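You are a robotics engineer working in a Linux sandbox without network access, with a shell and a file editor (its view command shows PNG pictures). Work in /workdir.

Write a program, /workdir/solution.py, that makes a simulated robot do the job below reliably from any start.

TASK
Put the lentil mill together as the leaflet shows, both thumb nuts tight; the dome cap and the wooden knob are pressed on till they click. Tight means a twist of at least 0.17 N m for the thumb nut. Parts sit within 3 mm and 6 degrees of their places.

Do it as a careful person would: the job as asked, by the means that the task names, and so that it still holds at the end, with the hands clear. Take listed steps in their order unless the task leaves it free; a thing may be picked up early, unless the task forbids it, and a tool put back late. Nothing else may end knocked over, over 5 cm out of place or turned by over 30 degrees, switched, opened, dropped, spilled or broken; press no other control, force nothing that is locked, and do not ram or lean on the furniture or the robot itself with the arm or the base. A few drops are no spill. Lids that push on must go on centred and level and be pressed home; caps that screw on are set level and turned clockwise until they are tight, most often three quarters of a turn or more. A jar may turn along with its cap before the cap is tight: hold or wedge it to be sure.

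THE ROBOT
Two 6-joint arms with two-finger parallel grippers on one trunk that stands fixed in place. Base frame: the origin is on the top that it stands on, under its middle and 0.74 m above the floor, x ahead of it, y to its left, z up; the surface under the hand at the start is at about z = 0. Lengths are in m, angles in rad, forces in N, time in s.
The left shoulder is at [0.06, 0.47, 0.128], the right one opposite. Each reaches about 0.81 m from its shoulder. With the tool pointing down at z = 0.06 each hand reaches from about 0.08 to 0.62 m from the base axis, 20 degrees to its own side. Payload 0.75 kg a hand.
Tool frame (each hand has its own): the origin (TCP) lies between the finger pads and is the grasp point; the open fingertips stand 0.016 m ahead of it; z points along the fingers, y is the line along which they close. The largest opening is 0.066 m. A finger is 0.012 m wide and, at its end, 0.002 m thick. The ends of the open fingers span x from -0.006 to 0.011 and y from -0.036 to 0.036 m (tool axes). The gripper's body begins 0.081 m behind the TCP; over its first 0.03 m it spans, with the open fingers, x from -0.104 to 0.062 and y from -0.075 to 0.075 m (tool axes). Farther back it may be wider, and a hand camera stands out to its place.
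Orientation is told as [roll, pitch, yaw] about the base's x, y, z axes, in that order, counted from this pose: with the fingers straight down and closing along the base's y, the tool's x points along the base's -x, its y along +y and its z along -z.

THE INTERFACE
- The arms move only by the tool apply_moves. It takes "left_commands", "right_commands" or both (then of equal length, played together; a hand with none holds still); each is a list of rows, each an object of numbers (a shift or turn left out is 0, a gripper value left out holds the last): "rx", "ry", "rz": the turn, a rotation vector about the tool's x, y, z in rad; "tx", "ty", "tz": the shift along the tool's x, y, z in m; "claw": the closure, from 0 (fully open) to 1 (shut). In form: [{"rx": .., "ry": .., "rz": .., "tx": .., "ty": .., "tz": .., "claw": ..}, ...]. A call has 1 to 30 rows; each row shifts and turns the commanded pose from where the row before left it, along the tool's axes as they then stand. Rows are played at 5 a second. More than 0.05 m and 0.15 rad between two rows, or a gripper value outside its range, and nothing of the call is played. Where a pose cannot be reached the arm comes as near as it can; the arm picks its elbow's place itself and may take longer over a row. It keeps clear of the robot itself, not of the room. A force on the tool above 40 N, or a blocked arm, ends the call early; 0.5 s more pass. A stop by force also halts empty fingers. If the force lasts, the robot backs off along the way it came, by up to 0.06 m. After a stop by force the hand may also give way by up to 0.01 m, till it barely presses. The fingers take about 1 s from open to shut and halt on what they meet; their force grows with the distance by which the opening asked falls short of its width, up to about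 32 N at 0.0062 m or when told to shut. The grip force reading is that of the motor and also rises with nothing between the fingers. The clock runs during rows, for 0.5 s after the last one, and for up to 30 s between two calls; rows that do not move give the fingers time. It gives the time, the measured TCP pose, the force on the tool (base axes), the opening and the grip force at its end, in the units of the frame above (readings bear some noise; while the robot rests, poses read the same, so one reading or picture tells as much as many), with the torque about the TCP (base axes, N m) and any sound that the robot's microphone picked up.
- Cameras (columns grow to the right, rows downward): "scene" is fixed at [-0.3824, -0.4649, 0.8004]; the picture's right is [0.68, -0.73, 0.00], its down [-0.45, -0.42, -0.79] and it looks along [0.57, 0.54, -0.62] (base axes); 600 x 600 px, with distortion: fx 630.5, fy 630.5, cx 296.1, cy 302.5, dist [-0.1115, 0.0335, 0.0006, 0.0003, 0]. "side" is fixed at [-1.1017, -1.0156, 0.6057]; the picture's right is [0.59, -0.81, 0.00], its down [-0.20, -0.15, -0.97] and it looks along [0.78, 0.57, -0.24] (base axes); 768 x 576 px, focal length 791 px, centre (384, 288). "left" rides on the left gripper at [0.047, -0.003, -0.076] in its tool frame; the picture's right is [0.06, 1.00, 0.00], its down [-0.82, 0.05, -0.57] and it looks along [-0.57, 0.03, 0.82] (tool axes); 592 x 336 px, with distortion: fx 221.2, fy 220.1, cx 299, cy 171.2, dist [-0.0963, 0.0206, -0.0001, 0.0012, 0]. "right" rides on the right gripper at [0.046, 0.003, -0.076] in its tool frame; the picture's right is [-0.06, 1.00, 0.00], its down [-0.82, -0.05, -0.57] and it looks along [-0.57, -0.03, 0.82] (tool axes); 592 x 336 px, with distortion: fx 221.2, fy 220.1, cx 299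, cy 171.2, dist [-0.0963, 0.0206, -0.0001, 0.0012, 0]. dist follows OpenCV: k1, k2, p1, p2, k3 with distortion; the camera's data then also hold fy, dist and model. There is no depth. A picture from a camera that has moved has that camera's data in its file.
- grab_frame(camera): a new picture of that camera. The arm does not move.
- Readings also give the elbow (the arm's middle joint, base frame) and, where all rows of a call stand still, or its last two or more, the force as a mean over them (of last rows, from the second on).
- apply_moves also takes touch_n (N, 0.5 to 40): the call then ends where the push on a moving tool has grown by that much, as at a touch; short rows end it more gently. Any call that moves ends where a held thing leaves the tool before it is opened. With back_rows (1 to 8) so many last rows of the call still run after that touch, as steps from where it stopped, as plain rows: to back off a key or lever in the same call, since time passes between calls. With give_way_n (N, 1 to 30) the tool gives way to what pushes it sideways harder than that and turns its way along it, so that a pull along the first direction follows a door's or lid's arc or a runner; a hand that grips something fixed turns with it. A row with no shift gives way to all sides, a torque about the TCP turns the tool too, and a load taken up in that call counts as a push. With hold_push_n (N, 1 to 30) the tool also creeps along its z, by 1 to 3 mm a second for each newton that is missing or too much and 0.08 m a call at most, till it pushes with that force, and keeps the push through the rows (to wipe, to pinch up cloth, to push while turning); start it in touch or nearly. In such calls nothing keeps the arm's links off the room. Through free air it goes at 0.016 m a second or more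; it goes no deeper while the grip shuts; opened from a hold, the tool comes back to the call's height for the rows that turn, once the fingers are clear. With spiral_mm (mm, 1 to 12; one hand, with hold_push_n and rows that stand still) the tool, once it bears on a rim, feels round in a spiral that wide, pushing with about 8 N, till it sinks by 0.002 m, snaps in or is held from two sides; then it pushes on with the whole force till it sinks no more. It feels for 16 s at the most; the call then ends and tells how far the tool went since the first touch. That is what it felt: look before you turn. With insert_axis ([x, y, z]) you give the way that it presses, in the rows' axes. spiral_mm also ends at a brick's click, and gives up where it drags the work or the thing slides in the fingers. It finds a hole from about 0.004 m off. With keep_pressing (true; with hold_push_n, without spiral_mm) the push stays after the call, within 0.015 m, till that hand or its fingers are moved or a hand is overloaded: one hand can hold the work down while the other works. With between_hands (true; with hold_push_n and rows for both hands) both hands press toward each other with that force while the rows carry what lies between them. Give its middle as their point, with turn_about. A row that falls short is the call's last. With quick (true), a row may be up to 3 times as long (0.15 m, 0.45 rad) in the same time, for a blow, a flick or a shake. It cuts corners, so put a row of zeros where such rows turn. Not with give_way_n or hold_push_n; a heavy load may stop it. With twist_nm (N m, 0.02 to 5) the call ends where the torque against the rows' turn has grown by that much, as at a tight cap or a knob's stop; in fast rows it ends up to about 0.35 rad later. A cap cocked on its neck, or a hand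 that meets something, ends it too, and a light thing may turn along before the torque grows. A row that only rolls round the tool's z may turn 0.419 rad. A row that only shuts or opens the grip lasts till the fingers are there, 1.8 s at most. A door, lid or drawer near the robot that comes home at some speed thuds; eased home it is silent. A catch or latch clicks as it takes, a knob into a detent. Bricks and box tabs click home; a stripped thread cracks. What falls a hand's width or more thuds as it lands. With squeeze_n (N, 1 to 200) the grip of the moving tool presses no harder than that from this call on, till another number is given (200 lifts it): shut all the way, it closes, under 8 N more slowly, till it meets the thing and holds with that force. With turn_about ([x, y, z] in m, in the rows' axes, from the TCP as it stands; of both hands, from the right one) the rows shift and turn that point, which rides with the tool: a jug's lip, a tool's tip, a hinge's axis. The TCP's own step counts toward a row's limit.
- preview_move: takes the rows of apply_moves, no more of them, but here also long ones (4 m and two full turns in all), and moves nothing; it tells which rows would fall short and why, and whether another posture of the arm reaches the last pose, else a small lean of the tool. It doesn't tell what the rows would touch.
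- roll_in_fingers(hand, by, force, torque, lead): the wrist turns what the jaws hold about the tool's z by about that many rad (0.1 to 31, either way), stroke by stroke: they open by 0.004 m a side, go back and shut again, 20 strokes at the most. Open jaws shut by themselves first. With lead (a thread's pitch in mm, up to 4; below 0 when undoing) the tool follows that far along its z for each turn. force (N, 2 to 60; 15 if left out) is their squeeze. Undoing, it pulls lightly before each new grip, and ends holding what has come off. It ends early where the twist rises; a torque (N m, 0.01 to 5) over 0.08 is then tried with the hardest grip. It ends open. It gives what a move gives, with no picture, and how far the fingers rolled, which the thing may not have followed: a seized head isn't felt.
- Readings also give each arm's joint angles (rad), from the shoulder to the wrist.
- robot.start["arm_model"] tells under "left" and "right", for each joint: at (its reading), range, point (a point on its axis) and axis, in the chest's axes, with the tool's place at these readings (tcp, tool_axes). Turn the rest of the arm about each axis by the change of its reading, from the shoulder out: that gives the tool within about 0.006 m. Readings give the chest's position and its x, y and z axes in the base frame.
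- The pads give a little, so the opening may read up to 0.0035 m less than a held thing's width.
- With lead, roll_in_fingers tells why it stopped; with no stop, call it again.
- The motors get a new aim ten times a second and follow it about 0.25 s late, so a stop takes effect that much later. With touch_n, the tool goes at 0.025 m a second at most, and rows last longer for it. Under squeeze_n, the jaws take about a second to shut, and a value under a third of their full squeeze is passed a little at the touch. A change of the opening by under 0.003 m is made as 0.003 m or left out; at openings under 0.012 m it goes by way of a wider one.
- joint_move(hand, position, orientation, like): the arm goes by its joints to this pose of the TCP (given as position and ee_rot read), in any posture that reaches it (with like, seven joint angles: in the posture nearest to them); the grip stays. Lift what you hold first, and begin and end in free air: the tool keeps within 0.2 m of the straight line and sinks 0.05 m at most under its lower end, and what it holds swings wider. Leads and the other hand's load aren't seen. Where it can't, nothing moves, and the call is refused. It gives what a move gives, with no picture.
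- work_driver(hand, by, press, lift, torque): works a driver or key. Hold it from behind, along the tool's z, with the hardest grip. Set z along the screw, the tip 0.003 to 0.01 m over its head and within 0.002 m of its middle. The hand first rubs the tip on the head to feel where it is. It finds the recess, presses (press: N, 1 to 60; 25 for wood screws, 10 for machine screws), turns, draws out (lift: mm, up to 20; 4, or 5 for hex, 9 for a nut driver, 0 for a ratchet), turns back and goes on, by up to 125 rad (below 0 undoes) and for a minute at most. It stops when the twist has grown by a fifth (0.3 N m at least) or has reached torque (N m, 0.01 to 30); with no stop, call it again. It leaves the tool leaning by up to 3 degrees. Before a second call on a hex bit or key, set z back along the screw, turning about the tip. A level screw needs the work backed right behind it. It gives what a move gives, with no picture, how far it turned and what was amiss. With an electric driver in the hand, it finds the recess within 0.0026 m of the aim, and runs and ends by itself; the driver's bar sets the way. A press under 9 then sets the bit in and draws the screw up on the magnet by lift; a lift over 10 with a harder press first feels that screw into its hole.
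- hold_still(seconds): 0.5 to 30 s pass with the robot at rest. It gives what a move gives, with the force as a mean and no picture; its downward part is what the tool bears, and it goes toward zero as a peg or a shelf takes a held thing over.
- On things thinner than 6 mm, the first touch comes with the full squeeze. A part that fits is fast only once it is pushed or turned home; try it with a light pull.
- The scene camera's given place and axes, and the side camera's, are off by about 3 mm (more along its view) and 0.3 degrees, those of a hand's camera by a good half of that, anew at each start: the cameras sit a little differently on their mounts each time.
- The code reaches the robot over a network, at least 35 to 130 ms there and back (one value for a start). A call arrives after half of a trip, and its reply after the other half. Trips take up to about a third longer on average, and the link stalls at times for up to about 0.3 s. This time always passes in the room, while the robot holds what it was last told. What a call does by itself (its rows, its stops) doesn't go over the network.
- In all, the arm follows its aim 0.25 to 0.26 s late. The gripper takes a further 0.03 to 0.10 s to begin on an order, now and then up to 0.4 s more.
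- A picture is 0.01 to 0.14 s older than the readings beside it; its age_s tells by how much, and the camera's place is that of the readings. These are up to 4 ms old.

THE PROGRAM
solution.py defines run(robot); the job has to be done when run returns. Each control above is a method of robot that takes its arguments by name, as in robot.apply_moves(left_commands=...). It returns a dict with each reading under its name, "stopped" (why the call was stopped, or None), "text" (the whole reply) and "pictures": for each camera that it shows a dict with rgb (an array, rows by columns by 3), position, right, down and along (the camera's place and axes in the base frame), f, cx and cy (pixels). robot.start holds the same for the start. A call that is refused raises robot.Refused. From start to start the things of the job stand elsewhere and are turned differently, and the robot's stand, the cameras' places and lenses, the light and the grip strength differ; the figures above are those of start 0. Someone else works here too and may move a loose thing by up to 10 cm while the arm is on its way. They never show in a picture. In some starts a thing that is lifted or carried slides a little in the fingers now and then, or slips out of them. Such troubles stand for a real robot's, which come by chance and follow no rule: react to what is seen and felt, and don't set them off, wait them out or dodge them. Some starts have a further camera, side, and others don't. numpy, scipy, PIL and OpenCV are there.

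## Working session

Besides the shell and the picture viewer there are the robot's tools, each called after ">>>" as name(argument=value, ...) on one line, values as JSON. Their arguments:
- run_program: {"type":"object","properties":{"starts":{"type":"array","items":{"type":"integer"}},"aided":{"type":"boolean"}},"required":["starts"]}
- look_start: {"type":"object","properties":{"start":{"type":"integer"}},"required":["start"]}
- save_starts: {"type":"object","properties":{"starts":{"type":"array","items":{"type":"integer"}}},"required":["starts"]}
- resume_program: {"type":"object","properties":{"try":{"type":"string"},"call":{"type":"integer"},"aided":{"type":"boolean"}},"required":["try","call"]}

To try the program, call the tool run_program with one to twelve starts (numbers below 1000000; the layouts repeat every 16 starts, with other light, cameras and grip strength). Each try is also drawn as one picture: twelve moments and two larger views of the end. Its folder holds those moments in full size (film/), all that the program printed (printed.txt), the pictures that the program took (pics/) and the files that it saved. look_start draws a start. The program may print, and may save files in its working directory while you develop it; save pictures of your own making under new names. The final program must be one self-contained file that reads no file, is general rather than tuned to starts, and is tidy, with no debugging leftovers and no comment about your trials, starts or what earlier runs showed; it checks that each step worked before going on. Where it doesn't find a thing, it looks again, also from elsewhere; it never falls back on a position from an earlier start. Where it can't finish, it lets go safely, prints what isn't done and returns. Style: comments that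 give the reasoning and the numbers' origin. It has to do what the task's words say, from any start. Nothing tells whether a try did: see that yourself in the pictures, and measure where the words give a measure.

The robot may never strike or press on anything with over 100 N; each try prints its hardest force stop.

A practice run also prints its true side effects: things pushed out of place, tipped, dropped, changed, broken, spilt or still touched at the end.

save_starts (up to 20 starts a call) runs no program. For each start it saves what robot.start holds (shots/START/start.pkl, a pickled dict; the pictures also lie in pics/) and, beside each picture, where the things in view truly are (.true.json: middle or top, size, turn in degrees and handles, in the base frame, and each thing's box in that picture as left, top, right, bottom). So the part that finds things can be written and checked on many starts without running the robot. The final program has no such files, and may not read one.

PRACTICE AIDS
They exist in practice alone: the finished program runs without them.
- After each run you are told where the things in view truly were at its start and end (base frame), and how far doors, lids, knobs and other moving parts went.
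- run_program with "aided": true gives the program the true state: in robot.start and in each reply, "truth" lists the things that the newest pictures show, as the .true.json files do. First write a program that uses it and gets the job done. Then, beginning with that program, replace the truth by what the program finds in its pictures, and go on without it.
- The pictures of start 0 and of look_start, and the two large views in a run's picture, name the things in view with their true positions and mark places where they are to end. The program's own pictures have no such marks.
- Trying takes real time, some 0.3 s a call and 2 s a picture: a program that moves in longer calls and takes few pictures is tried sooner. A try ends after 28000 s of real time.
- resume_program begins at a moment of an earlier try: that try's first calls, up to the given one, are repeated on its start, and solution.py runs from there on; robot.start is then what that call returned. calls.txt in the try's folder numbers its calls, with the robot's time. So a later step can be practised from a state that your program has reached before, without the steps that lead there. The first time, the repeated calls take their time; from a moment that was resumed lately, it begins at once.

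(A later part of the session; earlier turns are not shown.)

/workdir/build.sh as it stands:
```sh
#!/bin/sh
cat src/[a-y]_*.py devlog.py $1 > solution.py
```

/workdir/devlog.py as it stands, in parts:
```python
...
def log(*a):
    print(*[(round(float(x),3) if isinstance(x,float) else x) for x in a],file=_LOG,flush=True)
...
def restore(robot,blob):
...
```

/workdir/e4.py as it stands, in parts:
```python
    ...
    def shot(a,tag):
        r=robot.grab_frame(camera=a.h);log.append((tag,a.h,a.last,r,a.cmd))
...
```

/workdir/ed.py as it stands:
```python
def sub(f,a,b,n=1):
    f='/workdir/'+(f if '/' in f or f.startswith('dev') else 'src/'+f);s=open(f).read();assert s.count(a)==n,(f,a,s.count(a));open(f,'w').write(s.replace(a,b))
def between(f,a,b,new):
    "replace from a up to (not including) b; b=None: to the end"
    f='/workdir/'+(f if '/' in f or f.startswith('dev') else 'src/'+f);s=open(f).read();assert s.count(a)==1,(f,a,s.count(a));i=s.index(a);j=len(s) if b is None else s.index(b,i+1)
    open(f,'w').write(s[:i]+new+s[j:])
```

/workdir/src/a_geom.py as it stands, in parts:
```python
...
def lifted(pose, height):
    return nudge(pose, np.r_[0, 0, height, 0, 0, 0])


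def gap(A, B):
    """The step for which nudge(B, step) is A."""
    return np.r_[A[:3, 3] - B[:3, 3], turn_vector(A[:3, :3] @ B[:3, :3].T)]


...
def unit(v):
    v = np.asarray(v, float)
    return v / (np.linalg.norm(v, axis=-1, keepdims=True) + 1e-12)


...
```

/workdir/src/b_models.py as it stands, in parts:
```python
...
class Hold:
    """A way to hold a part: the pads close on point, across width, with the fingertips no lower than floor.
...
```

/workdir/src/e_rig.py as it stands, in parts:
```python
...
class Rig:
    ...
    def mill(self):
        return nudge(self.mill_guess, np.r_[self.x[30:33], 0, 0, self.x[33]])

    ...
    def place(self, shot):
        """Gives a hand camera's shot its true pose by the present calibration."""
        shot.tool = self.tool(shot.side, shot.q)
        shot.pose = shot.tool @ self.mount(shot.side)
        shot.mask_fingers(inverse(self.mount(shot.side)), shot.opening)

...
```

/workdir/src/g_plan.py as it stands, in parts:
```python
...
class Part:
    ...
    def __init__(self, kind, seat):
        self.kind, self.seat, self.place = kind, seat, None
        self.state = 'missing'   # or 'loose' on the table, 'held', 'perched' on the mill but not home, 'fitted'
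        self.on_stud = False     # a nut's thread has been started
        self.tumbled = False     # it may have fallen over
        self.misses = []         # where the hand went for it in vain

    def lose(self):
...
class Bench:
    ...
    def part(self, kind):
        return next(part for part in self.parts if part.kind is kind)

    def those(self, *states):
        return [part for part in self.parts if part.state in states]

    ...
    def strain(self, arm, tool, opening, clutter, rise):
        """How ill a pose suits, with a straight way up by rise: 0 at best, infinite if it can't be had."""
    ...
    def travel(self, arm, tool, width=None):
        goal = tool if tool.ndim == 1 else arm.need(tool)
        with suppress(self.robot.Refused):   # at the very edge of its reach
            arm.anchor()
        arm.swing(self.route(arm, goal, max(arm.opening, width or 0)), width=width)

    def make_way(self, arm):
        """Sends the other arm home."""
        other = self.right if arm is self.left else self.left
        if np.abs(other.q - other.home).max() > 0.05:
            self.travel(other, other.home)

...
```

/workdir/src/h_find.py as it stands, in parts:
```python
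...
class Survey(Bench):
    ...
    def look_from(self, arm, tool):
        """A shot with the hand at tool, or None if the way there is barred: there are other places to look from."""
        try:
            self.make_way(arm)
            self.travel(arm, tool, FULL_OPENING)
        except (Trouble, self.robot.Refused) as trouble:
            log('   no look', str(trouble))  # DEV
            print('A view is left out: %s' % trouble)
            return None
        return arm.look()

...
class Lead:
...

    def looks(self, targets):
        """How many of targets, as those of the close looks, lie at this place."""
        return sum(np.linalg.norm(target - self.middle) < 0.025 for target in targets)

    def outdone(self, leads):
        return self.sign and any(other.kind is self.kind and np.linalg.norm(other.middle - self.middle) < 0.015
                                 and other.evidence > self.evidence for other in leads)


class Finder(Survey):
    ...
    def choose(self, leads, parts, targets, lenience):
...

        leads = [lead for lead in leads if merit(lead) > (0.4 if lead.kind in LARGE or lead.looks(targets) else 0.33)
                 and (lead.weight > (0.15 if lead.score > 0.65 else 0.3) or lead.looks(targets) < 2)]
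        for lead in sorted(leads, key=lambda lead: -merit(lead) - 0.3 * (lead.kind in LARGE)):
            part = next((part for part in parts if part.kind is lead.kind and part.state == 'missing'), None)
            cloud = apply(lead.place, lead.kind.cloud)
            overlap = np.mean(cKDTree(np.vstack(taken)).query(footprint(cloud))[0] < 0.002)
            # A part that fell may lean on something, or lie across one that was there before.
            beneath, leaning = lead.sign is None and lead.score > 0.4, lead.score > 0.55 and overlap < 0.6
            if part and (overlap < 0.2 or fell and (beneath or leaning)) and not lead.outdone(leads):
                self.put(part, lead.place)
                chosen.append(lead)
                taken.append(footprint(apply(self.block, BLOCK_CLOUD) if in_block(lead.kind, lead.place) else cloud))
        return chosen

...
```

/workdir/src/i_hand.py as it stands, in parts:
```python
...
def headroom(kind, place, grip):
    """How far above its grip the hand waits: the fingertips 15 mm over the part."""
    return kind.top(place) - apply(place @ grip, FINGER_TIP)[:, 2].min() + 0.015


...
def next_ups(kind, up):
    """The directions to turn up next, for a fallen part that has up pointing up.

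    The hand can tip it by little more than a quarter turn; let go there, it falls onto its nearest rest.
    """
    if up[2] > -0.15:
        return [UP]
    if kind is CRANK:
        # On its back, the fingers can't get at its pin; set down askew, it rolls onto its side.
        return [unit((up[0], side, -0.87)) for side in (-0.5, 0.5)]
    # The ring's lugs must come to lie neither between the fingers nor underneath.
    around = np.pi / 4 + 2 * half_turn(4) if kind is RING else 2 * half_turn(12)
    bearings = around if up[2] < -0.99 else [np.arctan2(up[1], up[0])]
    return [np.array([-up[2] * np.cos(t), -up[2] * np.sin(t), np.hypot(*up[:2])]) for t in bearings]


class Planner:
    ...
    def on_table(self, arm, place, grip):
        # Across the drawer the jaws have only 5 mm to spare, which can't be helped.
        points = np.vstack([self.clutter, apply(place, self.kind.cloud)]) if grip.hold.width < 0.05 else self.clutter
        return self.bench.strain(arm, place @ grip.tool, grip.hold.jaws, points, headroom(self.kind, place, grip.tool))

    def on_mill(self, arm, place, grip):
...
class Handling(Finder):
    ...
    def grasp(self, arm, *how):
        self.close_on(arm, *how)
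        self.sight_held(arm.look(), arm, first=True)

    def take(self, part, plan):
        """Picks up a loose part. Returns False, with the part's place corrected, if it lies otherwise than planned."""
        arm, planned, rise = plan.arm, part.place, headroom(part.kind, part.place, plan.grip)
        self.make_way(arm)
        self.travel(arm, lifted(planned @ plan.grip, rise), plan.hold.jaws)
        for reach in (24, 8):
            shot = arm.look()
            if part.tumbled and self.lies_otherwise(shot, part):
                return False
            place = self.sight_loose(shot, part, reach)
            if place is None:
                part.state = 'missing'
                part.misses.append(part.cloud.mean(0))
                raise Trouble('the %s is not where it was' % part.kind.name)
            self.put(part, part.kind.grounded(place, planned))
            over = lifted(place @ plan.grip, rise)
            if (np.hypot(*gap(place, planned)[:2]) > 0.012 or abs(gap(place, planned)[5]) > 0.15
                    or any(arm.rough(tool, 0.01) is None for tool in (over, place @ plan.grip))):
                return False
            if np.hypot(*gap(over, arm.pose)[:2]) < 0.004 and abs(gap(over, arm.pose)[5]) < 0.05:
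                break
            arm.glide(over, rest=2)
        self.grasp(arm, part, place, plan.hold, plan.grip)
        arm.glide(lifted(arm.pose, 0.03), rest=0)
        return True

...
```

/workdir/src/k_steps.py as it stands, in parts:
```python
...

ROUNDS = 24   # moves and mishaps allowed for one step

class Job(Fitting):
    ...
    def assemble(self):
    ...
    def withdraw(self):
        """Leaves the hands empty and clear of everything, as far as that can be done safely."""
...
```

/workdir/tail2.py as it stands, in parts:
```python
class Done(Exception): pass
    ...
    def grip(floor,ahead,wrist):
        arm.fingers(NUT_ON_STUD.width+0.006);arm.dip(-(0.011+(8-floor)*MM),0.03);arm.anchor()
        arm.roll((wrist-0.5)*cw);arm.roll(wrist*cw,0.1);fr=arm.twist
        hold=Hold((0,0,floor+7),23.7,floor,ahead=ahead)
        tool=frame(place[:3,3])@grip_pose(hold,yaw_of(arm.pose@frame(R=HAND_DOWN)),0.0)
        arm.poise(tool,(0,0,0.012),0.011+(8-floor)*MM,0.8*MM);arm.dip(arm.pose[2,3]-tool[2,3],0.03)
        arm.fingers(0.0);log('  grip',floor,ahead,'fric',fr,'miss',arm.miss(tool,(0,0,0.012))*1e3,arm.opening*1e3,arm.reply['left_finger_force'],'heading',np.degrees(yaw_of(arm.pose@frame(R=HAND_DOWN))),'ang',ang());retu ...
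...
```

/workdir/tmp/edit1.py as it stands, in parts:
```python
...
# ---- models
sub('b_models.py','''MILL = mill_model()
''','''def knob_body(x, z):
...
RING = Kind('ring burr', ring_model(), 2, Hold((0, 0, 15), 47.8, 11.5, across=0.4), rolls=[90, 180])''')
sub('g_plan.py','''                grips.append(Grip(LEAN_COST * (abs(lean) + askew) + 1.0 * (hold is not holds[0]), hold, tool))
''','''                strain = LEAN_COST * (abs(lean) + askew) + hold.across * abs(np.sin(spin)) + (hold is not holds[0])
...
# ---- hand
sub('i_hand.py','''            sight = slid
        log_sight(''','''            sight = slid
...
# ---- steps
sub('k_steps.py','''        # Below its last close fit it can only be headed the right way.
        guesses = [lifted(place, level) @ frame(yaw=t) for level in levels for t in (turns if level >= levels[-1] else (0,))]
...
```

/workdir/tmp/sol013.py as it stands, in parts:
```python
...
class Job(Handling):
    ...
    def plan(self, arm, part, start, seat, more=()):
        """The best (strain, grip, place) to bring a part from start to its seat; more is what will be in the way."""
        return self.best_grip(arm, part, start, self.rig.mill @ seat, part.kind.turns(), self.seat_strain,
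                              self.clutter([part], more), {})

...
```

```bash
cd /workdir && export PYTHONPATH=/workdir:$PYTHONPATH OPENBLAS_NUM_THREADS=1 && cat > tmp/e.py <<'EOF'
from ed import *
sub('h_find.py','''            beneath, leaning = lead.sign is None and lead.score > 0.4, lead.score > 0.55 and overlap < 0.6
            if part and (overlap < 0.2 or fell and (beneath or leaning)) and not lead.outdone(leads):
''','''            leaning = lead.score > 0.55 and overlap < 0.6
            beneath = lead.sign is None and lead.score > 0.4 and not lead.looks([other.middle for other in chosen], 0.01)
            if part and (overlap < 0.2 or fell and (leaning or beneath)) and not lead.outdone(leads):
''')
sub('h_find.py','''    def looks(self, targets):
        """How many of targets, as those of the close looks, lie at this place."""
        return sum(np.linalg.norm(target - self.middle) < 0.025 for target in targets)
''','''    def looks(self, targets, within=0.025):
        """How many of targets, as those of the close looks, lie at this place."""
        return sum(np.linalg.norm(target - self.middle) < within for target in targets)
''')
sub('i_hand.py','''        # On its back, the fingers can't get at its pin; set down askew, it rolls onto its side.
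        return [unit((up[0], side, -0.87)) for side in (-0.5, 0.5)]
''','''        # On its back, the fingers can't get at its pin; set down on its hub and over 40 degrees askew, it rolls over.
        return [unit((0.45, side, -0.4)) for side in (-0.8, 0.8)]
''')
sub('i_hand.py','''        return self.bench.strain(arm, place @ grip.tool, grip.hold.jaws, points, headroom(self.kind, place, grip.tool))
''','''        tool = place @ grip.tool
        tried = sum(other is arm and np.linalg.norm(gap(tool, pose) / (0.01, 0.01, 0.01, 0.3, 0.3, 0.3)) < 1
                    for other, pose in self.part.tries[:-1])
        return tried + self.bench.strain(arm, tool, grip.hold.jaws, points, headroom(self.kind, place, grip.tool))
''')
sub('i_hand.py','''        self.make_way(arm)
        self.travel(arm, lifted(planned @ plan.grip, rise), plan.hold.jaws)
''','''        part.tries.append((arm, planned @ plan.grip))
        self.make_way(arm)
        self.travel(arm, lifted(planned @ plan.grip, rise), plan.hold.jaws)
''')
sub('i_hand.py','''        self.grasp(arm, part, place, plan.hold, plan.grip)
''','''        self.grasp(arm, part, place, plan.hold, plan.grip)
        part.tries.clear()
''')
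sub('g_plan.py','''        self.misses = []         # where the hand went for it in vain
''','''        self.misses = []         # where it was looked for in vain
        self.tries = []          # the grips tried since it was last in a hand: what keeps failing is avoided
''')
EOF
python3 tmp/e.py; cat embed.py; grep -n "CHECK\|LIES" runs/039_start157/dev.txt | tail -32 | head -8;  grep -n "CHECK\|LIES" runs/039_start154/dev.txt | tail -24 | head -4; grep -n "def restore" -A22 devlog.py; ls t*.py
```

```text
# embed.py RUN CALL tail.py -> solution.py that resumes from that checkpoint
import sys,pickle,zlib,base64,os
f=open(f'runs/{sys.argv[1]}/states.pkl','rb')
while 1:
    d=pickle.load(f)
    if d['call']==int(sys.argv[2]): break
os.system('./build.sh '+sys.argv[3])
open('solution.py','a').write('\nBLOB=%r\n'%base64.b64encode(zlib.compress(pickle.dumps(d))))
392:   CHECK spacer collar loose 619
399:   CHECK spacer collar held 630
410:   CHECK mill crank loose 641
413:   CHECK mill crank loose 647
422:   CHECK mill crank loose 663
429:   CHECK mill crank held 673
437:LIES mill crank [-245.7  199.3    7. ] 169
464:   CHECK mill crank loose 727
446:   CHECK thumb nut loose 631
455:   CHECK thumb nut held 638
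510:   CHECK spacer collar loose 747
518:   CHECK spacer collar held 756
47:def restore(robot,blob):
48-    d=pickle.loads(zlib.decompress(base64.b64decode(blob)));K={k.name:k for k,_ in STEPS}
49-    class Rb: start=d['start']
50-    job=Job(Rb);job.start0=d['start'];job.robot=job.left.robot=job.right.robot=Counted(robot,d['call'])
51-    job.rig.__dict__.update(d['rig']);job.__dict__.update(d['job'])
52-    for p,x in zip(job.parts,d['parts']): p.seat,p.place,p.state,p.on_stud,p.tumbled=(*x,False)[:5]
53-    for a,x in zip((job.left,job.right),d['arms']):
54-        a.__dict__.update(x);a.held=None if x['held'] is None else job.parts[x['held']];a.hold=a.held and a.held.kind.holds[x['hold']]
55-    return job,d['kw']
56-KINDS={k.name:k for k,_ in STEPS}
57-def place_of(t):
58-    k=KINDS[t['name']];dy,dx={DRAWER:(90,-32),RING:(90,0),CRANK:(0,-31)}.get(k,(0,0))
59-    return frame([*t['centre'][:2],BLOCK_TOP*MM*(k is SPINDLE)],yaw=np.radians(t['yaw']+dy))@frame((dx*MM,0,0))
60-def log_rig(job):
61-    rig=job.rig
62-    pickle.dump(({k:getattr(rig,k) for k in('x','mill_guess','sights')},job.leaflet,{k:v for k,v in job.robot.start.items() if k!='truth'}),open('rig.pkl','wb'))
63-    log('rig',np.degrees(rig.x[:6]),np.degrees(rig.x[15:21]),rig.mill[:3,3]*1e3,job.leaflet is not None and job.leaflet[:2,3]*1e3)
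64-def log_found(chosen,shots):
65-    log('found',len(shots),' '.join(f"{l.kind.name.split()[-1 if l.kind not in(CONE,RING) else 0]}({l.place[0,3]*1e3:.0f},{l.place[1,3]*1e3:.0f}){l.score:.2f}/{l.weight:.1f}{'' if stands(l.place) else '^%.0f'%np.degrees(np.arccos(l.place[2,2].clip(-1,1)))}" for l in chosen))
66-def log_after(job,arm,part):
67-    if part.kind is not KNOB:
68-        shot=arm.look();s=job.sight_perched(shot,part);log_sight('after',part,s,shot,s and gap(s.place,job.rig.mill@part.seat)*1e3)
69-def log_round(job,part,n,troubled):
t1.py
t10.py
t11.py
t12.py
t2.py
t3.py
t4.py
t5.py
t6.py
t7.py
t8.py
t9.py
tab.py
tail1.py
tail2.py
tail3.py
tail_drop.py
```

```bash
cd /workdir && cat tail1.py; echo ----; cat tail3.py; sed -n 460,480p runs/039_start157/dev.txt | cut -c1-150; cat > tail4.py <<'EOF'

def run(robot):
    job,kw=restore(robot,BLOB);robot=job.robot
    try:
        job.assemble()
    except (Trouble, robot.Refused) as trouble:
        print('Giving up: %s' % trouble)
    finally:
        job.withdraw()
    print([p.kind.name for p in job.parts if p.state!='fitted'])
_collect=Finder.collect;_DONE=set()
def collect(self,shot,*a):
    for p in self.those('missing'):
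        if p.tumbled:
            for t in shot.truth or []:
                key=(t['name'],tuple(np.round(t['centre'],3)))
                if t['name']==p.kind.name and key not in _DONE: _DONE.add(key);log('LIES',t['name'],(np.array(t['centre'])-self.rig.mill[:3,3])*1e3,t['tilt'])
    return _collect(self,shot,*a)
Finder.collect=collect
EOF
export PYTHONPATH=/workdir:$PYTHONPATH; grep -n "CHECK" runs/039_start157/dev.txt | tail -24 | head -8
```

```text
def run(robot):
    job,kw=restore(robot,BLOB)
    try: job.assemble()
    except Trouble as t: print('giving up',t)
    job.withdraw()
    print([p.state for p in job.parts])
----
def run(robot):
    job=cold(robot,8,0.07)
    try: job.assemble()
    except Trouble as t: print('giving up',t)
    job.withdraw()
    print([p.state for p in job.parts][-3:])
   search 12 [] [('mill crank', 68, 8, -98)]
   search 13 [] [('mill crank', 56, 85, -98)]
   search 14 [] []
found 14 crank(121,253)0.59/1.7^170 cap(261,-92)0.74/1.0 knob(464,-153)0.71/0.6
   CHECK mill crank loose 727
ROUND mill crank loose 6 1448.8
   spindle turn 0.0 93.996 26.592 93.996 [-90.0]
   CHECK mill crank loose 733
ROUND mill crank loose 7 1462.9
  shift mill crank left [25.  0.  8.] 0.011 0.029 2.596 [202.9  61.6]
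   rests [(-98, 60, 97)]
   #127 loose 0.6 222 [120.5 253.2  13.5] -33  T[96, 270, 7] 155 169
   arrive [ 0.7 -1.   1.6] [-5.6 -0.2  0.2]
   opening 10.9 11.0 28.4
   #128 held 0.44 142 [120.5 253.8  13.9] -33 [-0.2 -0.  -0.  -0.   0.1  1.5] T[96, 270, 7] 155 169
   #129 held 0.45 143 [205.1  61.9  44.4] -180 [-0.1  0.1  0.1 -0.2  1.4  5.1] T[186, 38, 38] -143 148
   set down [-0.2 -0.1  1.2  2.4  5.   2.9]
   CHECK mill crank missing 747
ROUND mill crank missing 8 1486.8
   search 0 ['mill crank'] []
   tour left [200.  60.] 30.092 31.719
381:   CHECK spacer collar loose 601
392:   CHECK spacer collar loose 619
399:   CHECK spacer collar held 630
410:   CHECK mill crank loose 641
413:   CHECK mill crank loose 647
422:   CHECK mill crank loose 663
429:   CHECK mill crank held 673
464:   CHECK mill crank loose 727
```

```bash
cd /workdir && export PYTHONPATH=/workdir:$PYTHONPATH && python3 embed.py 039_start157 733 tail4.py
```

```text
(no output)
```

>>> resume_program(try="039_start157", call=733, aided=true)

```text
start 157: the program ran to its end; ended at 2437 s after 364 calls; force stops 0; side effects: none; picture: runs/040_start157/film.png
truly, at the start (base frame, m): flour drawer middle [0.207, 0.171, 0.019], turned -62.0 degrees; spindle middle [0.463, -0.079, 0.059], turned -57.0 degrees; cone burr middle [0.416, -0.168, 0.01], turned -68.0 degrees; ring burr middle [0.234, 0.005, 0.01], turned 119.0 degrees; hopper middle [0.265, 0.299, 0.018], turned 9.0 degrees; spacer collar middle [0.155, -0.102, 0.005], turned -14.0 degrees; mill crank middle [0.337, -0.099, 0.013], turned 123.0 degrees; thumb nut middle [0.461, 0.373, 0.008], turned -56.0 degrees; thumb nut middle [0.49, 0.043, 0.008], turned 156.0 degrees; dome cap middle [0.265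, -0.093, 0.007], turned -36.0 degrees; wooden knob middle [0.468, -0.154, 0.015], turned 17.0 degrees; spindle block middle [0.463, -0.079, 0.009], turned -57.0 degrees; mill leaflet middle [0.625, 0.099, 0.133], turned -88.0 degrees; red tape gun middle [0.364, -0.365, 0.029], turned 0.0 degrees
truly, at the end (base frame, m): flour drawer middle [0.326, 0.07, 0.027], turned -90.0 degrees; spindle middle [0.345, 0.07, 0.098], turned -90.0 degrees; cone burr middle [0.345, 0.07, 0.076], turned 180.0 degrees; ring burr middle [0.345, 0.07, 0.076], turned -90.0 degrees; hopper middle [0.345, 0.07, 0.104], turned 90.0 degrees; spacer collar middle [0.345, 0.07, 0.127], turned 142.0 degrees; mill crank middle [0.184, 0.121, 0.013], turned 150.0 degrees; thumb nut middle [0.345, 0.0, 0.098], turned -172.0 degrees; thumb nut middle [0.345, 0.14, 0.098], turned -104.0 degrees; dome cap middle [0.265, -0.093, 0.007], turned -36.0 degrees; wooden knob middle [0.468, -0.154, 0.015], turned 17.0 degrees; wheat box middle [0.382, -0.491, 0.02], turned -92.0 degrees; mung bean box middle [0.308, -0.491, 0.02], turned -88.0 degrees; red tape gun middle [0.364, -0.365, 0.029], turned 0.0 degrees; cress seed box middle [0.456, -0.491, 0.02], turned -94.0 degrees; red pepper tin middle [0.232, -0.491, 0.02], turned -90.0 degrees
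Mishap with the mill crank: stopped in row 6 (left hand): the held thing left the tool
Mishap with the mill crank: the fingers did not close on the mill crank
Mishap with the mill crank: the mill crank is not where it was
Mishap with the mill crank: stopped in row 5 (left hand): the held thing left the tool
Giving up: DEV time cap
['mill crank', 'dome cap', 'wooden knob']
```

```bash
cd /workdir; cp old/final_033.py solution.py; grep "DROPPED\|LIES\|TROU\|shift\|!!\|set down\|found\|opening\|ROUND\|plan\| held \| loose " runs/040_start157/dev.txt | grep -v CHECK | cut -c1-150 | head -90
```

```text
STEP mill crank loose 1 0.0
ROUND mill crank loose 2 1470.8
  shift mill crank left [0. 0. 8.] 0.021 0.039 4.963 [180.  128.3]
   #3 loose 0.71 202 [120.4 253.7  14.2] -20  T[96, 270, 7] 155 169
   opening 19.6 21.0 28.2
   #4 held 0.51 119 [120.8 255.   13.9] -20 [ -0.1   0.    0.5   0.4  -0.5 -11.1] T[96, 270, 7] 156 169
   #5 held 0.62 115 [179.1 132.1  42.5] -89 [ 2.   0.  -3.1 -0.2  3.7  6.8] T[184, 164, 31] 91 170
   set down [-0.3 -1.8 -4.  -1.4 -1.1  1.9]
ROUND mill crank missing 3 1522.9
LIES mill crank [-157.7   93.3    7. ] 169
found 3 crank(180,130)0.65/2.0^170 cap(261,-92)0.70/0.4 knob(464,-153)0.70/0.4
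ROUND mill crank loose 4 1541.7
  shift mill crank left [0. 0. 8.] 0.021 0.039 3.8 [188.6  38.9]
   #9 loose 0.72 248 [180.5 130.   13. ] -62  T[184, 164, 7] 91 169
   opening 19.6 21.0 27.9
   #10 held 0.56 116 [178.9 130.3  13.5] -63 [1.3 0.3 0.5 0.1 0.  6.5] T[182, 164, 7] 92 169
   !! stopped in row 6 (left hand): the held thing left the tool; the commanded pose is now the measured one
TROUBLE stopped in row 6 (left hand): the held thing left the tool; the commanded pose is now the measured one ['advance:2903', 'fetch:2804', 'shift:2
ROUND mill crank held 5 1565.2
   DROPPED mill crank [179.  128.3  45.7]
LIES mill crank [-162.7   91.3    7. ] 169
found 3 crank(178,128)0.66/2.0^170 cap(261,-92)0.70/0.4 knob(464,-153)0.70/0.4
ROUND mill crank loose 6 1592.6
ROUND mill crank loose 7 1607.3
  shift mill crank left [25.  0.  8.] 0.011 0.029 4.002 [157.8  97.6]
   #16 loose 0.59 286 [177.8 127.9  14.2] -63  T[179, 162, 7] 97 169
   opening 10.9 11.0 28.4
   #17 held 0.56 161 [176.8 127.7  14.4] -64 [-0.7  0.3  0.3  0.4  1.5 -0.3] T[177, 162, 7] 97 169
   #18 held 0.57 163 [157.4 101.4  39.1] -151 [ 0.   0.  -0.  -0.1  3.2 -0.1] T[184, 127, 31] 47 170
   set down [ 1.1 -2.2 -0.7 -7.2 -5.8 -1.1]
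ROUND mill crank missing 8 1661.7
LIES mill crank [-157.7   55.3    7. ] 169
found 3 crank(157,101)0.63/2.1^169 cap(261,-92)0.70/0.4 knob(464,-153)0.70/0.4
ROUND mill crank loose 9 1684.5
  shift mill crank left [0. 0. 8.] 0.021 0.039 3.565 [138.9   8.7]
   #22 loose 0.77 210 [156.7 100.   14.1] -155  T[184, 126, 7] 47 169
   opening 19.6 21.0 28.5
   #23 held 0.27 218 [156.2 101.2  13.3] -156 [0.7 0.2 0.9 1.2 1.5 6.7] T[181, 130, 7] 53 169
   #24 held 0.52 209 [135.1  11.7  40.9] 32 [  0.9  -0.2   1.5 -10.4 -73.8 -62.7] T[136, 46, 53] 76 113
   set down [ 0.2 -0.6  1.1  0.6  2.5  0.6]
ROUND mill crank missing 10 1714.0
LIES mill crank [-197.7  -14.7    9. ] 114
found 7 crank(128,23)0.56/2.9^107 cap(261,-92)0.73/0.6 knob(464,-153)0.70/0.4
ROUND mill crank loose 11 1782.7
  shift mill crank left [64.  0. 20.] 0.007 0.025 5.567 [203.4  -6.6]
   #32 loose 0.58 299 [128.5  20.3  13. ] 56  T[144, 56, 9] 50 114
   #33 loose 0.48 297 [128.2  21.2  14.3] 53  T[144, 56, 9] 50 114
   opening 16.3 6.8 27.6
TROUBLE the fingers did not close on the mill crank ['advance:2903', 'fetch:2804', 'shift:2758', 'take:2227', 'grasp:2201', 'close_on:2189']
ROUND mill crank missing 12 1839.2
LIES mill crank [-195.7  -14.7    9. ] 114
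found 14 knob(465,-154)0.72/0.8 crank(128,25)0.38/3.7^93 cap(261,-92)0.69/1.1
ROUND mill crank loose 13 1991.1
ROUND mill crank loose 14 2005.7
  shift mill crank left [31.3  2.3  8.9] 0.006 0.024 5.319 [106.7  44.4]
   #50 loose 0.29 334 [133.5  21.5  12.3] 50  T[146, 56, 9] 49 114
ROUND mill crank loose 15 2023.5
  shift mill crank left [31.9  1.9  8.9] 0.007 0.025 5.555 [106.6  43.5]
   #51 loose 0.26 310 [133.5  21.1  12.5] 49  T[146, 56, 9] 49 114
TROUBLE the mill crank is not where it was ['advance:2903', 'fetch:2804', 'shift:2758', 'take:2218']
ROUND mill crank missing 16 2039.0
found 17 cap(261,-91)0.74/0.8 crank(133,29)0.44/4.0^97 knob(465,-154)0.70/0.4
ROUND mill crank loose 17 2197.1
ROUND mill crank loose 18 2212.5
  shift mill crank left [30.6  2.   9. ] 0.007 0.025 6.18 [108.7 -10.3]
   #71 loose 0.38 293 [135.9  26.2   9.1] 52  T[146, 56, 9] 49 114
   opening 4.0 6.876 27.4
   #72 held 0.21 174 [140.8  22.   10.3] 52 [-0.9 -0.2 -0.8  1.9  0.4 13.9] T[153, 51, 10] 49 88
   #73 held 0.4 156 [104.4  -8.8  36.7] -8 [ -4.1   1.    4.7   3.8 135.2 -12.2] T[138, 5, 40] -1 91
   set down [-0.7  0.3 -1.6  3.7  3.1 -2.9]
ROUND mill crank missing 19 2260.7
LIES mill crank [-198.7  -66.7   10. ] 90
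found 3 crank(108,-6)0.52/1.8^93 cap(261,-91)0.70/0.4 knob(465,-154)0.70/0.4
ROUND mill crank loose 20 2289.8
  shift mill crank left [64.  0. 20.] 0.007 0.025 2.99 [207.  -15.6]
   #77 loose 0.53 272 [108.   -8.5  11.8] -1  T[143, 4, 10] -2 90
   opening 5.6 6.8 28.2
   #78 held 0.38 280 [107.5  -8.2  12.3] -1 [ 0.2  0.4 -0.  -1.3 -0.7  5.3] T[142, 4, 10] -2 90
   !! stopped in row 5 (left hand): the held thing left the tool; the commanded pose is now the measured one
TROUBLE stopped in row 5 (left hand): the held thing left the tool; the commanded pose is now the measured one ['advance:2903', 'fetch:2804', 'shift:2
ROUND mill crank held 21 2318.8
   DROPPED mill crank [ 80.8 -15.  102.2]
LIES mill crank [-211.7  -70.7   10. ] 90
found 6 crank(92,2)0.47/2.3^91 cap(261,-91)0.72/0.6 knob(465,-154)0.70/0.4
ROUND mill crank loose 22 2376.8
ROUND mill crank loose 23 2397.9
  shift mill crank left [64.  0. 20.] 0.007 0.025 2.59 [207.  104.4]
   #87 loose 0.65 288 [93.4  0.4 11.4] -23  T[130, 0, 10] -24 90
   opening 5.6 6.8 28.1
   #88 held 0.65 124 [94.7 -0.4 11.7] -23 [-0.6  0.4  0.6 -0.5 -0.3 -0.1] T[132, -1, 10] -24 90
```

```bash
cd /workdir && export PYTHONPATH=/workdir:$PYTHONPATH OPENBLAS_NUM_THREADS=1 && cat > tmp/e.py <<'EOF'
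from ed import *
sub('k_steps.py','ROUNDS = 24   # moves and mishaps allowed for one step','ROUNDS = 42   # moves and mishaps allowed for one step; turning a fallen part upright again may take 20')
EOF
python3 tmp/e.py; python3 final.py; diff old/final_033.py solution.py | grep '^[<>]' | cut -c1-135
```

```text
2923 lines
style 465 SPINDLE = Kind('spindle', spindle_model(), 4, Hold((0, 0, 58
style 1880             beneath = lead.sign is None and lead.score > 0.4
unused top []
unused methods []
unread attrs set()
unused local edges 124 ['eye']
unused local hides 127 ['eye']
unused local edges 251 ['eye']
>     """Whether it is the right way up, if only leaning on something."""
> def is_level(pose):
>     return abs(pose[2, 2]) > 0.999
> 
> 
> def levelled(pose):
>     """pose, without a lean of under 2.5 degrees, which is more likely an error of the sight."""
>     return upright(pose) if stands(pose) and is_level(pose) else pose
> 
> 
<         return max(0.001, self.width - 0.005) < opening < self.width + 0.003
>         return max(0.001, self.width - 0.005) < opening < self.width + 0.0015
<         place = upright(place) if stands(like) else place
<         return lifted(place, self.foot(like) - self.foot(place))
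>         return lifted(levelled(place), self.foot(like) - self.foot(levelled(place)))
< SPINDLE = Kind('spindle', spindle_model(), 4, Hold((0, 0, 58), 10, 40), tilts=[92.5])
> SPINDLE = Kind('spindle', spindle_model(), 4, Hold((0, 0, 58), 10, 40), Hold((0, 0, 34), 10, 20), Hold((0, 0, 5), 16, 0),
>                tilts=[92.5])
> # What tells the heading of the spindle in the mill: its upper square, and the square hole in the cone's top.
> SPINDLE_TOP = Model(*SPINDLE.model.shapes[2:], Wire(square(5.2, DECK - BEARING + 20), pitch=0.7))
<         self.misses = []         # where the hand went for it in vain
>         self.misses = []         # where it was looked for in vain
>         self.tries = []          # the grips tried since it was last in a hand: what keeps failing is avoided
<     def looks(self, targets):
>     def looks(self, targets, within=0.025):
<         return sum(np.linalg.norm(target - self.middle) < 0.025 for target in targets)
>         return sum(np.linalg.norm(target - self.middle) < within for target in targets)
<         tilt, height = (0.004, 0.0012) if abs(guesses[0][2, 2]) > 0.99 else (0.04, 0.0015)
>         tilt, height = (0.004, 0.0012) if is_level(guesses[0]) else (0.04, 0.0015)
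>         tumbled = any(part.tumbled for part in self.parts if part.kind is kind)
>         if sight and tumbled and 0.25 < sight.score < 0.6 and kind in (DRAWER, CONE, RING, HOPPER):
>             # It may lean on something; by chance alone the looser fit scores up to 0.11 better.
>             leaning = Sight(shot, model, sight.pose, belief(shot, (spread, spread, 0.003), 0.15), None, others, WIDE)
>             sight = leaning if leaning.score > sight.score + 0.12 else sight
<         """Lets the shots vote, each by its sharpness there and by the share of the part that it shows."""
<         for shot in shots:
<             if shot not in lead.votes:
<                 sharp = self.sharpness(shot, shot.pose, lead.middle[None] * (1, 1, 0.5))[0]
<                 sight = sharp > 0.55 and self.sight_on_table(shot, lead.kind, [lead.place], 0.004, 3)
<                 lead.votes[shot] = ((sharp - 0.5) * sight.share, sight.score, sight.count) if sight else (0.0, 0.0, 0)
<                 if sight and sight.score > 0.4 and lead.votes[shot] == max(lead.votes.values()):
<                     lead.place = lead.kind.grounded(sight.place, lead.place)
>         """Lets the shots vote, each by its sharpness there and by the share of the part that it shows.
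> 
>         The sharpest comes first, as it tells the place best: far from the mill the two arms disagree by up to 8 mm.
>         """
>         fresh = {shot: self.sharpness(shot, shot.pose, lead.middle[None] * (1, 1, 0.5))[0]
>                  for shot in shots if shot not in lead.votes}
>         for shot, sharp in sorted(fresh.items(), key=lambda pair: -pair[1]):
>             sight = sharp > 0.55 and self.sight_on_table(shot, lead.kind, [lead.place], 0.004, 3 + 2 * int(sharp))
>             lead.votes[shot] = ((sharp - 0.5) * sight.share, sight.score, sight.count) if sight else (0.0, 0.0, 0)
>             if sight and sight.score > 0.4 and lead.votes[shot] == max(lead.votes.values()):
>                 lead.place = lead.kind.grounded(sight.place, lead.place)
>         fell = any(part.tumbled for part in parts)
<             if part and overlap < 0.2 and not lead.outdone(leads):
>             # A part that fell may lean on something, or lie across one that was there before.
>             leaning = lead.score > 0.55 and overlap < 0.6
>             beneath = lead.sign is None and lead.score > 0.4 and not lead.looks([other.middle for other in chosen], 0.01)
>             if part and (overlap < 0.2 or fell and (leaning or beneath)) and not lead.outdone(leads):
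<         # On its back, the fingers can't get at its pin; set down askew, it rolls onto its side.
<         return [unit((up[0], side, -0.87)) for side in (-0.5, 0.5)]
>         # On its back, the fingers can't get at its pin; set down on its hub and over 40 degrees askew, it rolls over.
>         return [unit((0.45, side, -0.4)) for side in (-0.8, 0.8)]
<         return self.bench.strain(arm, place @ grip.tool, grip.hold.jaws, points, headroom(self.kind, place, grip.tool))
>         tool = place @ grip.tool
>         tried = sum(other is arm and np.linalg.norm(gap(tool, pose) / (0.01, 0.01, 0.01, 0.3, 0.3, 0.3)) < 1
>                     for other, pose in self.part.tries[:-1])
>         return tried + self.bench.strain(arm, tool, grip.hold.jaws, points, headroom(self.kind, place, grip.tool))
<         return part.alike(upright(sight.place) if stands(part.place) else sight.place)
>         return part.alike(levelled(sight.place))
<             ways = [(0.5, shifts), (0.45, shifts, np.linspace(-0.48, 0.48, 33))]
>             faint = 0.1 * (kind is CRANK)   # black between black fingers, it scores that much less than the others
>             ways = [(0.5 - faint, shifts), (0.45 - faint, shifts, np.linspace(-0.48, 0.48, 33))]
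>                 part.state = 'loose'   # nor is it on the mill, if it was thought to be there
>         part.tries.append((arm, planned @ plan.grip))
>         part.tries.clear()
<         self.sight_held(arm.look(), arm)
>         part.tumbled |= not self.sight_held(arm.look(), arm)
<         part.place = part.kind.grounded(part.place, place)
>         part.place = part.kind.grounded(upright(part.place) if stands(place) else part.place, place)
<     crank_seen = True   # the crank has not been touched since its heading was last known
>     crank_seen = True     # the crank has not been touched since its heading was last known
>     spindle_turn = None   # how far the spindle is turned from square with the mill, where that is known
<             return base @ seat
>             return base @ seat @ frame(yaw=self.spindle_turn if arm.held.kind is CRANK else 0.0)
<                 self.sight_held(arm.look(), arm)   # what felt like sinking may have been a slide in the fingers
>                 # What felt like sinking may have been a slide in the fingers, or off the side of the seat.
>                 if not self.sight_held(arm.look(), arm) or np.hypot(*gap(arm.pose @ arm.grip, place)[:2]) > 0.0065:
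>                     return False
<         self.sight_held(arm.look(), arm)
>         seen = self.sight_held(arm.look(), arm)
<         if off[2] > HOME_GAP:
<             if np.hypot(*off[3:5]) < JAMMED and off[2] < WAYS_IN[kind][1][0] * MM - 0.005:
>         if off[2] > HOME_GAP or not seen:
>             # The spindle and the crank would topple unless they are surely well in.
>             threaded = off[2] < WAYS_IN[kind][1][0] * MM - 0.005 and (seen or kind not in (SPINDLE, CRANK))
>             if threaded and np.hypot(*off[3:5]) < JAMMED:
<             raise Trouble('the %s does not go all the way down' % kind.name)
<         self.release(arm, place)
>             raise Trouble('the %s is not seen to be all the way down' % kind.name)
>         self.release(arm, self.wind_back(arm, place) if kind is CRANK else place)
>     def survey_spindle(self):
>         """The crank's square has 4 degrees of play, and the parts rubbed down the spindle may have turned it."""
>         spindle, cone = self.part(SPINDLE), self.part(CONE)
>         place, turns = self.rig.mill @ spindle.seat, np.radians(np.arange(-45, 45, 3))
>         evidence = np.zeros(len(turns))
>         for yaw in (-0.8, -1.5):   # the hopper's spokes hide the cone from straight ahead
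>             shot = self.look_from(self.left, frame(apply(place, 0.106 * UP), hand_axes(yaw)))
>             if shot is not None:
>                 info, others = belief(shot, 0.0008, (0.01, 0.01, 0.02)), self.screens(shot, spindle, cone)
>                 evidence += [Sight(shot, SPINDLE_TOP, inverse(shot.pose) @ place @ frame(yaw=t), info, others=others,
>                                    reaches=(3, 2, 2)).evidence() for t in turns]
>         # The sights are good to 4 degrees: short of that it most likely stands as it was put in.
>         turned = turns[(evidence - 0.001 * abs(turns)).argmax()]
>         self.spindle_turn = turned * (abs(turned) > 0.07)
> 
>     def wind_back(self, arm, place):
>         """Turns the held crank, which is on the spindle at place, to where it belongs; gives that pose."""
>         turned = yaw_of(inverse(self.rig.mill @ arm.held.seat) @ place)
>         if abs(turned) < 0.03:
>             return place
>         stops = [place @ frame(yaw=-t) @ inverse(place) @ arm.pose for t in np.linspace(0, turned, 4)]
>         for start, stop in zip(stops, stops[1:]):
>             arm.glide(stop, speed=0.02, start=start, rest=0)
>         return place @ frame(yaw=-turned)
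> 
<         return sight if sight and sight.score > 0.45 and sight.count > 100 else None
>         return sight if sight and sight.score > 0.4 and sight.count > 70 else None   # blurred, it scores 0.45
<         sight = self.sight_crank(arm.look(), self.rig.mill, turns=self.swing() + np.linspace(-0.3, 0.3, 13),
>         sight = self.sight_crank(arm.look(), self.rig.mill, turns=self.swing() + np.linspace(-0.4, 0.4, 17),
<         if not sight or (arm.pose @ arm.grip)[2, 3] > apply(sight.place, PIN_TOP)[2] - 0.006:
>         pin = sight and apply(sight.place, PIN_TOP) - (arm.pose @ arm.grip)[:3, 3]
>         if not sight or pin[2] < 0.006 or np.hypot(*pin[:2]) > 0.006:
< ROUNDS = 24   # moves and mishaps allowed for one step
> ROUNDS = 42   # moves and mishaps allowed for one step; turning a fallen part upright again may take 20
>         self.spindle_turn = None
>         elif part.kind is CRANK and part.state == 'loose' and self.spindle_turn is None:
>             self.survey_spindle()
```

```bash
cd /workdir && export PYTHONPATH=/workdir:$PYTHONPATH OPENBLAS_NUM_THREADS=1 && cat > tmp/e.py <<'EOF'
from ed import *
sub('b_models.py','''4, Hold((0, 0, 58), 10, 40), Hold((0, 0, 34), 10, 20), Hold((0, 0, 5), 16, 0),
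               tilts=[92.5])''','''4, Hold((0, 0, 58), 10, 40), Hold((0, 0, 34), 10, 20),
               Hold((0, 0, 5), 16, 0), tilts=[92.5])''')
sub('h_find.py','''            leaning = lead.score > 0.55 and overlap < 0.6
            beneath = lead.sign is None and lead.score > 0.4 and not lead.looks([other.middle for other in chosen], 0.01)
            if part and (overlap < 0.2 or fell and (leaning or beneath)) and not lead.outdone(leads):
''','''            leaning, beneath = lead.score > 0.55 and overlap < 0.6, lead.sign is None and lead.score > 0.4
            apart = not lead.looks([other.middle for other in chosen], 0.01)
            if part and (overlap < 0.2 or fell and apart and (leaning or beneath)) and not lead.outdone(leads):
''')
EOF
python3 tmp/e.py; python3 final.py | head -3; timeout 300 python3 rp.py 038_start141 039_start162:-1:"TROUBLE the fingers" 2>&1 | cut -c1-200;  ./build.sh e0.py
```

```text
2923 lines
unused top []
unused methods []
038_start141 spindle (99, (3, 99)) 3 8 s [(np.float64(0.55), np.float64(1.1), 99, 3), (np.float64(0.47), np.float64(1.1), 100, 3), (np.float64(0.38), np.float64(1.2), 91, 8), (np.float64(0.36), np.flo
039_start162 thumb nut (0, (1, 0)) 3 6 s [(np.float64(0.82), np.float64(1.6), 0, 1), (np.float64(0.66), np.float64(1.1), 91, 3), (np.float64(0.45), np.float64(1.6), 180, 1), (np.float64(0.42), np.floa
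```

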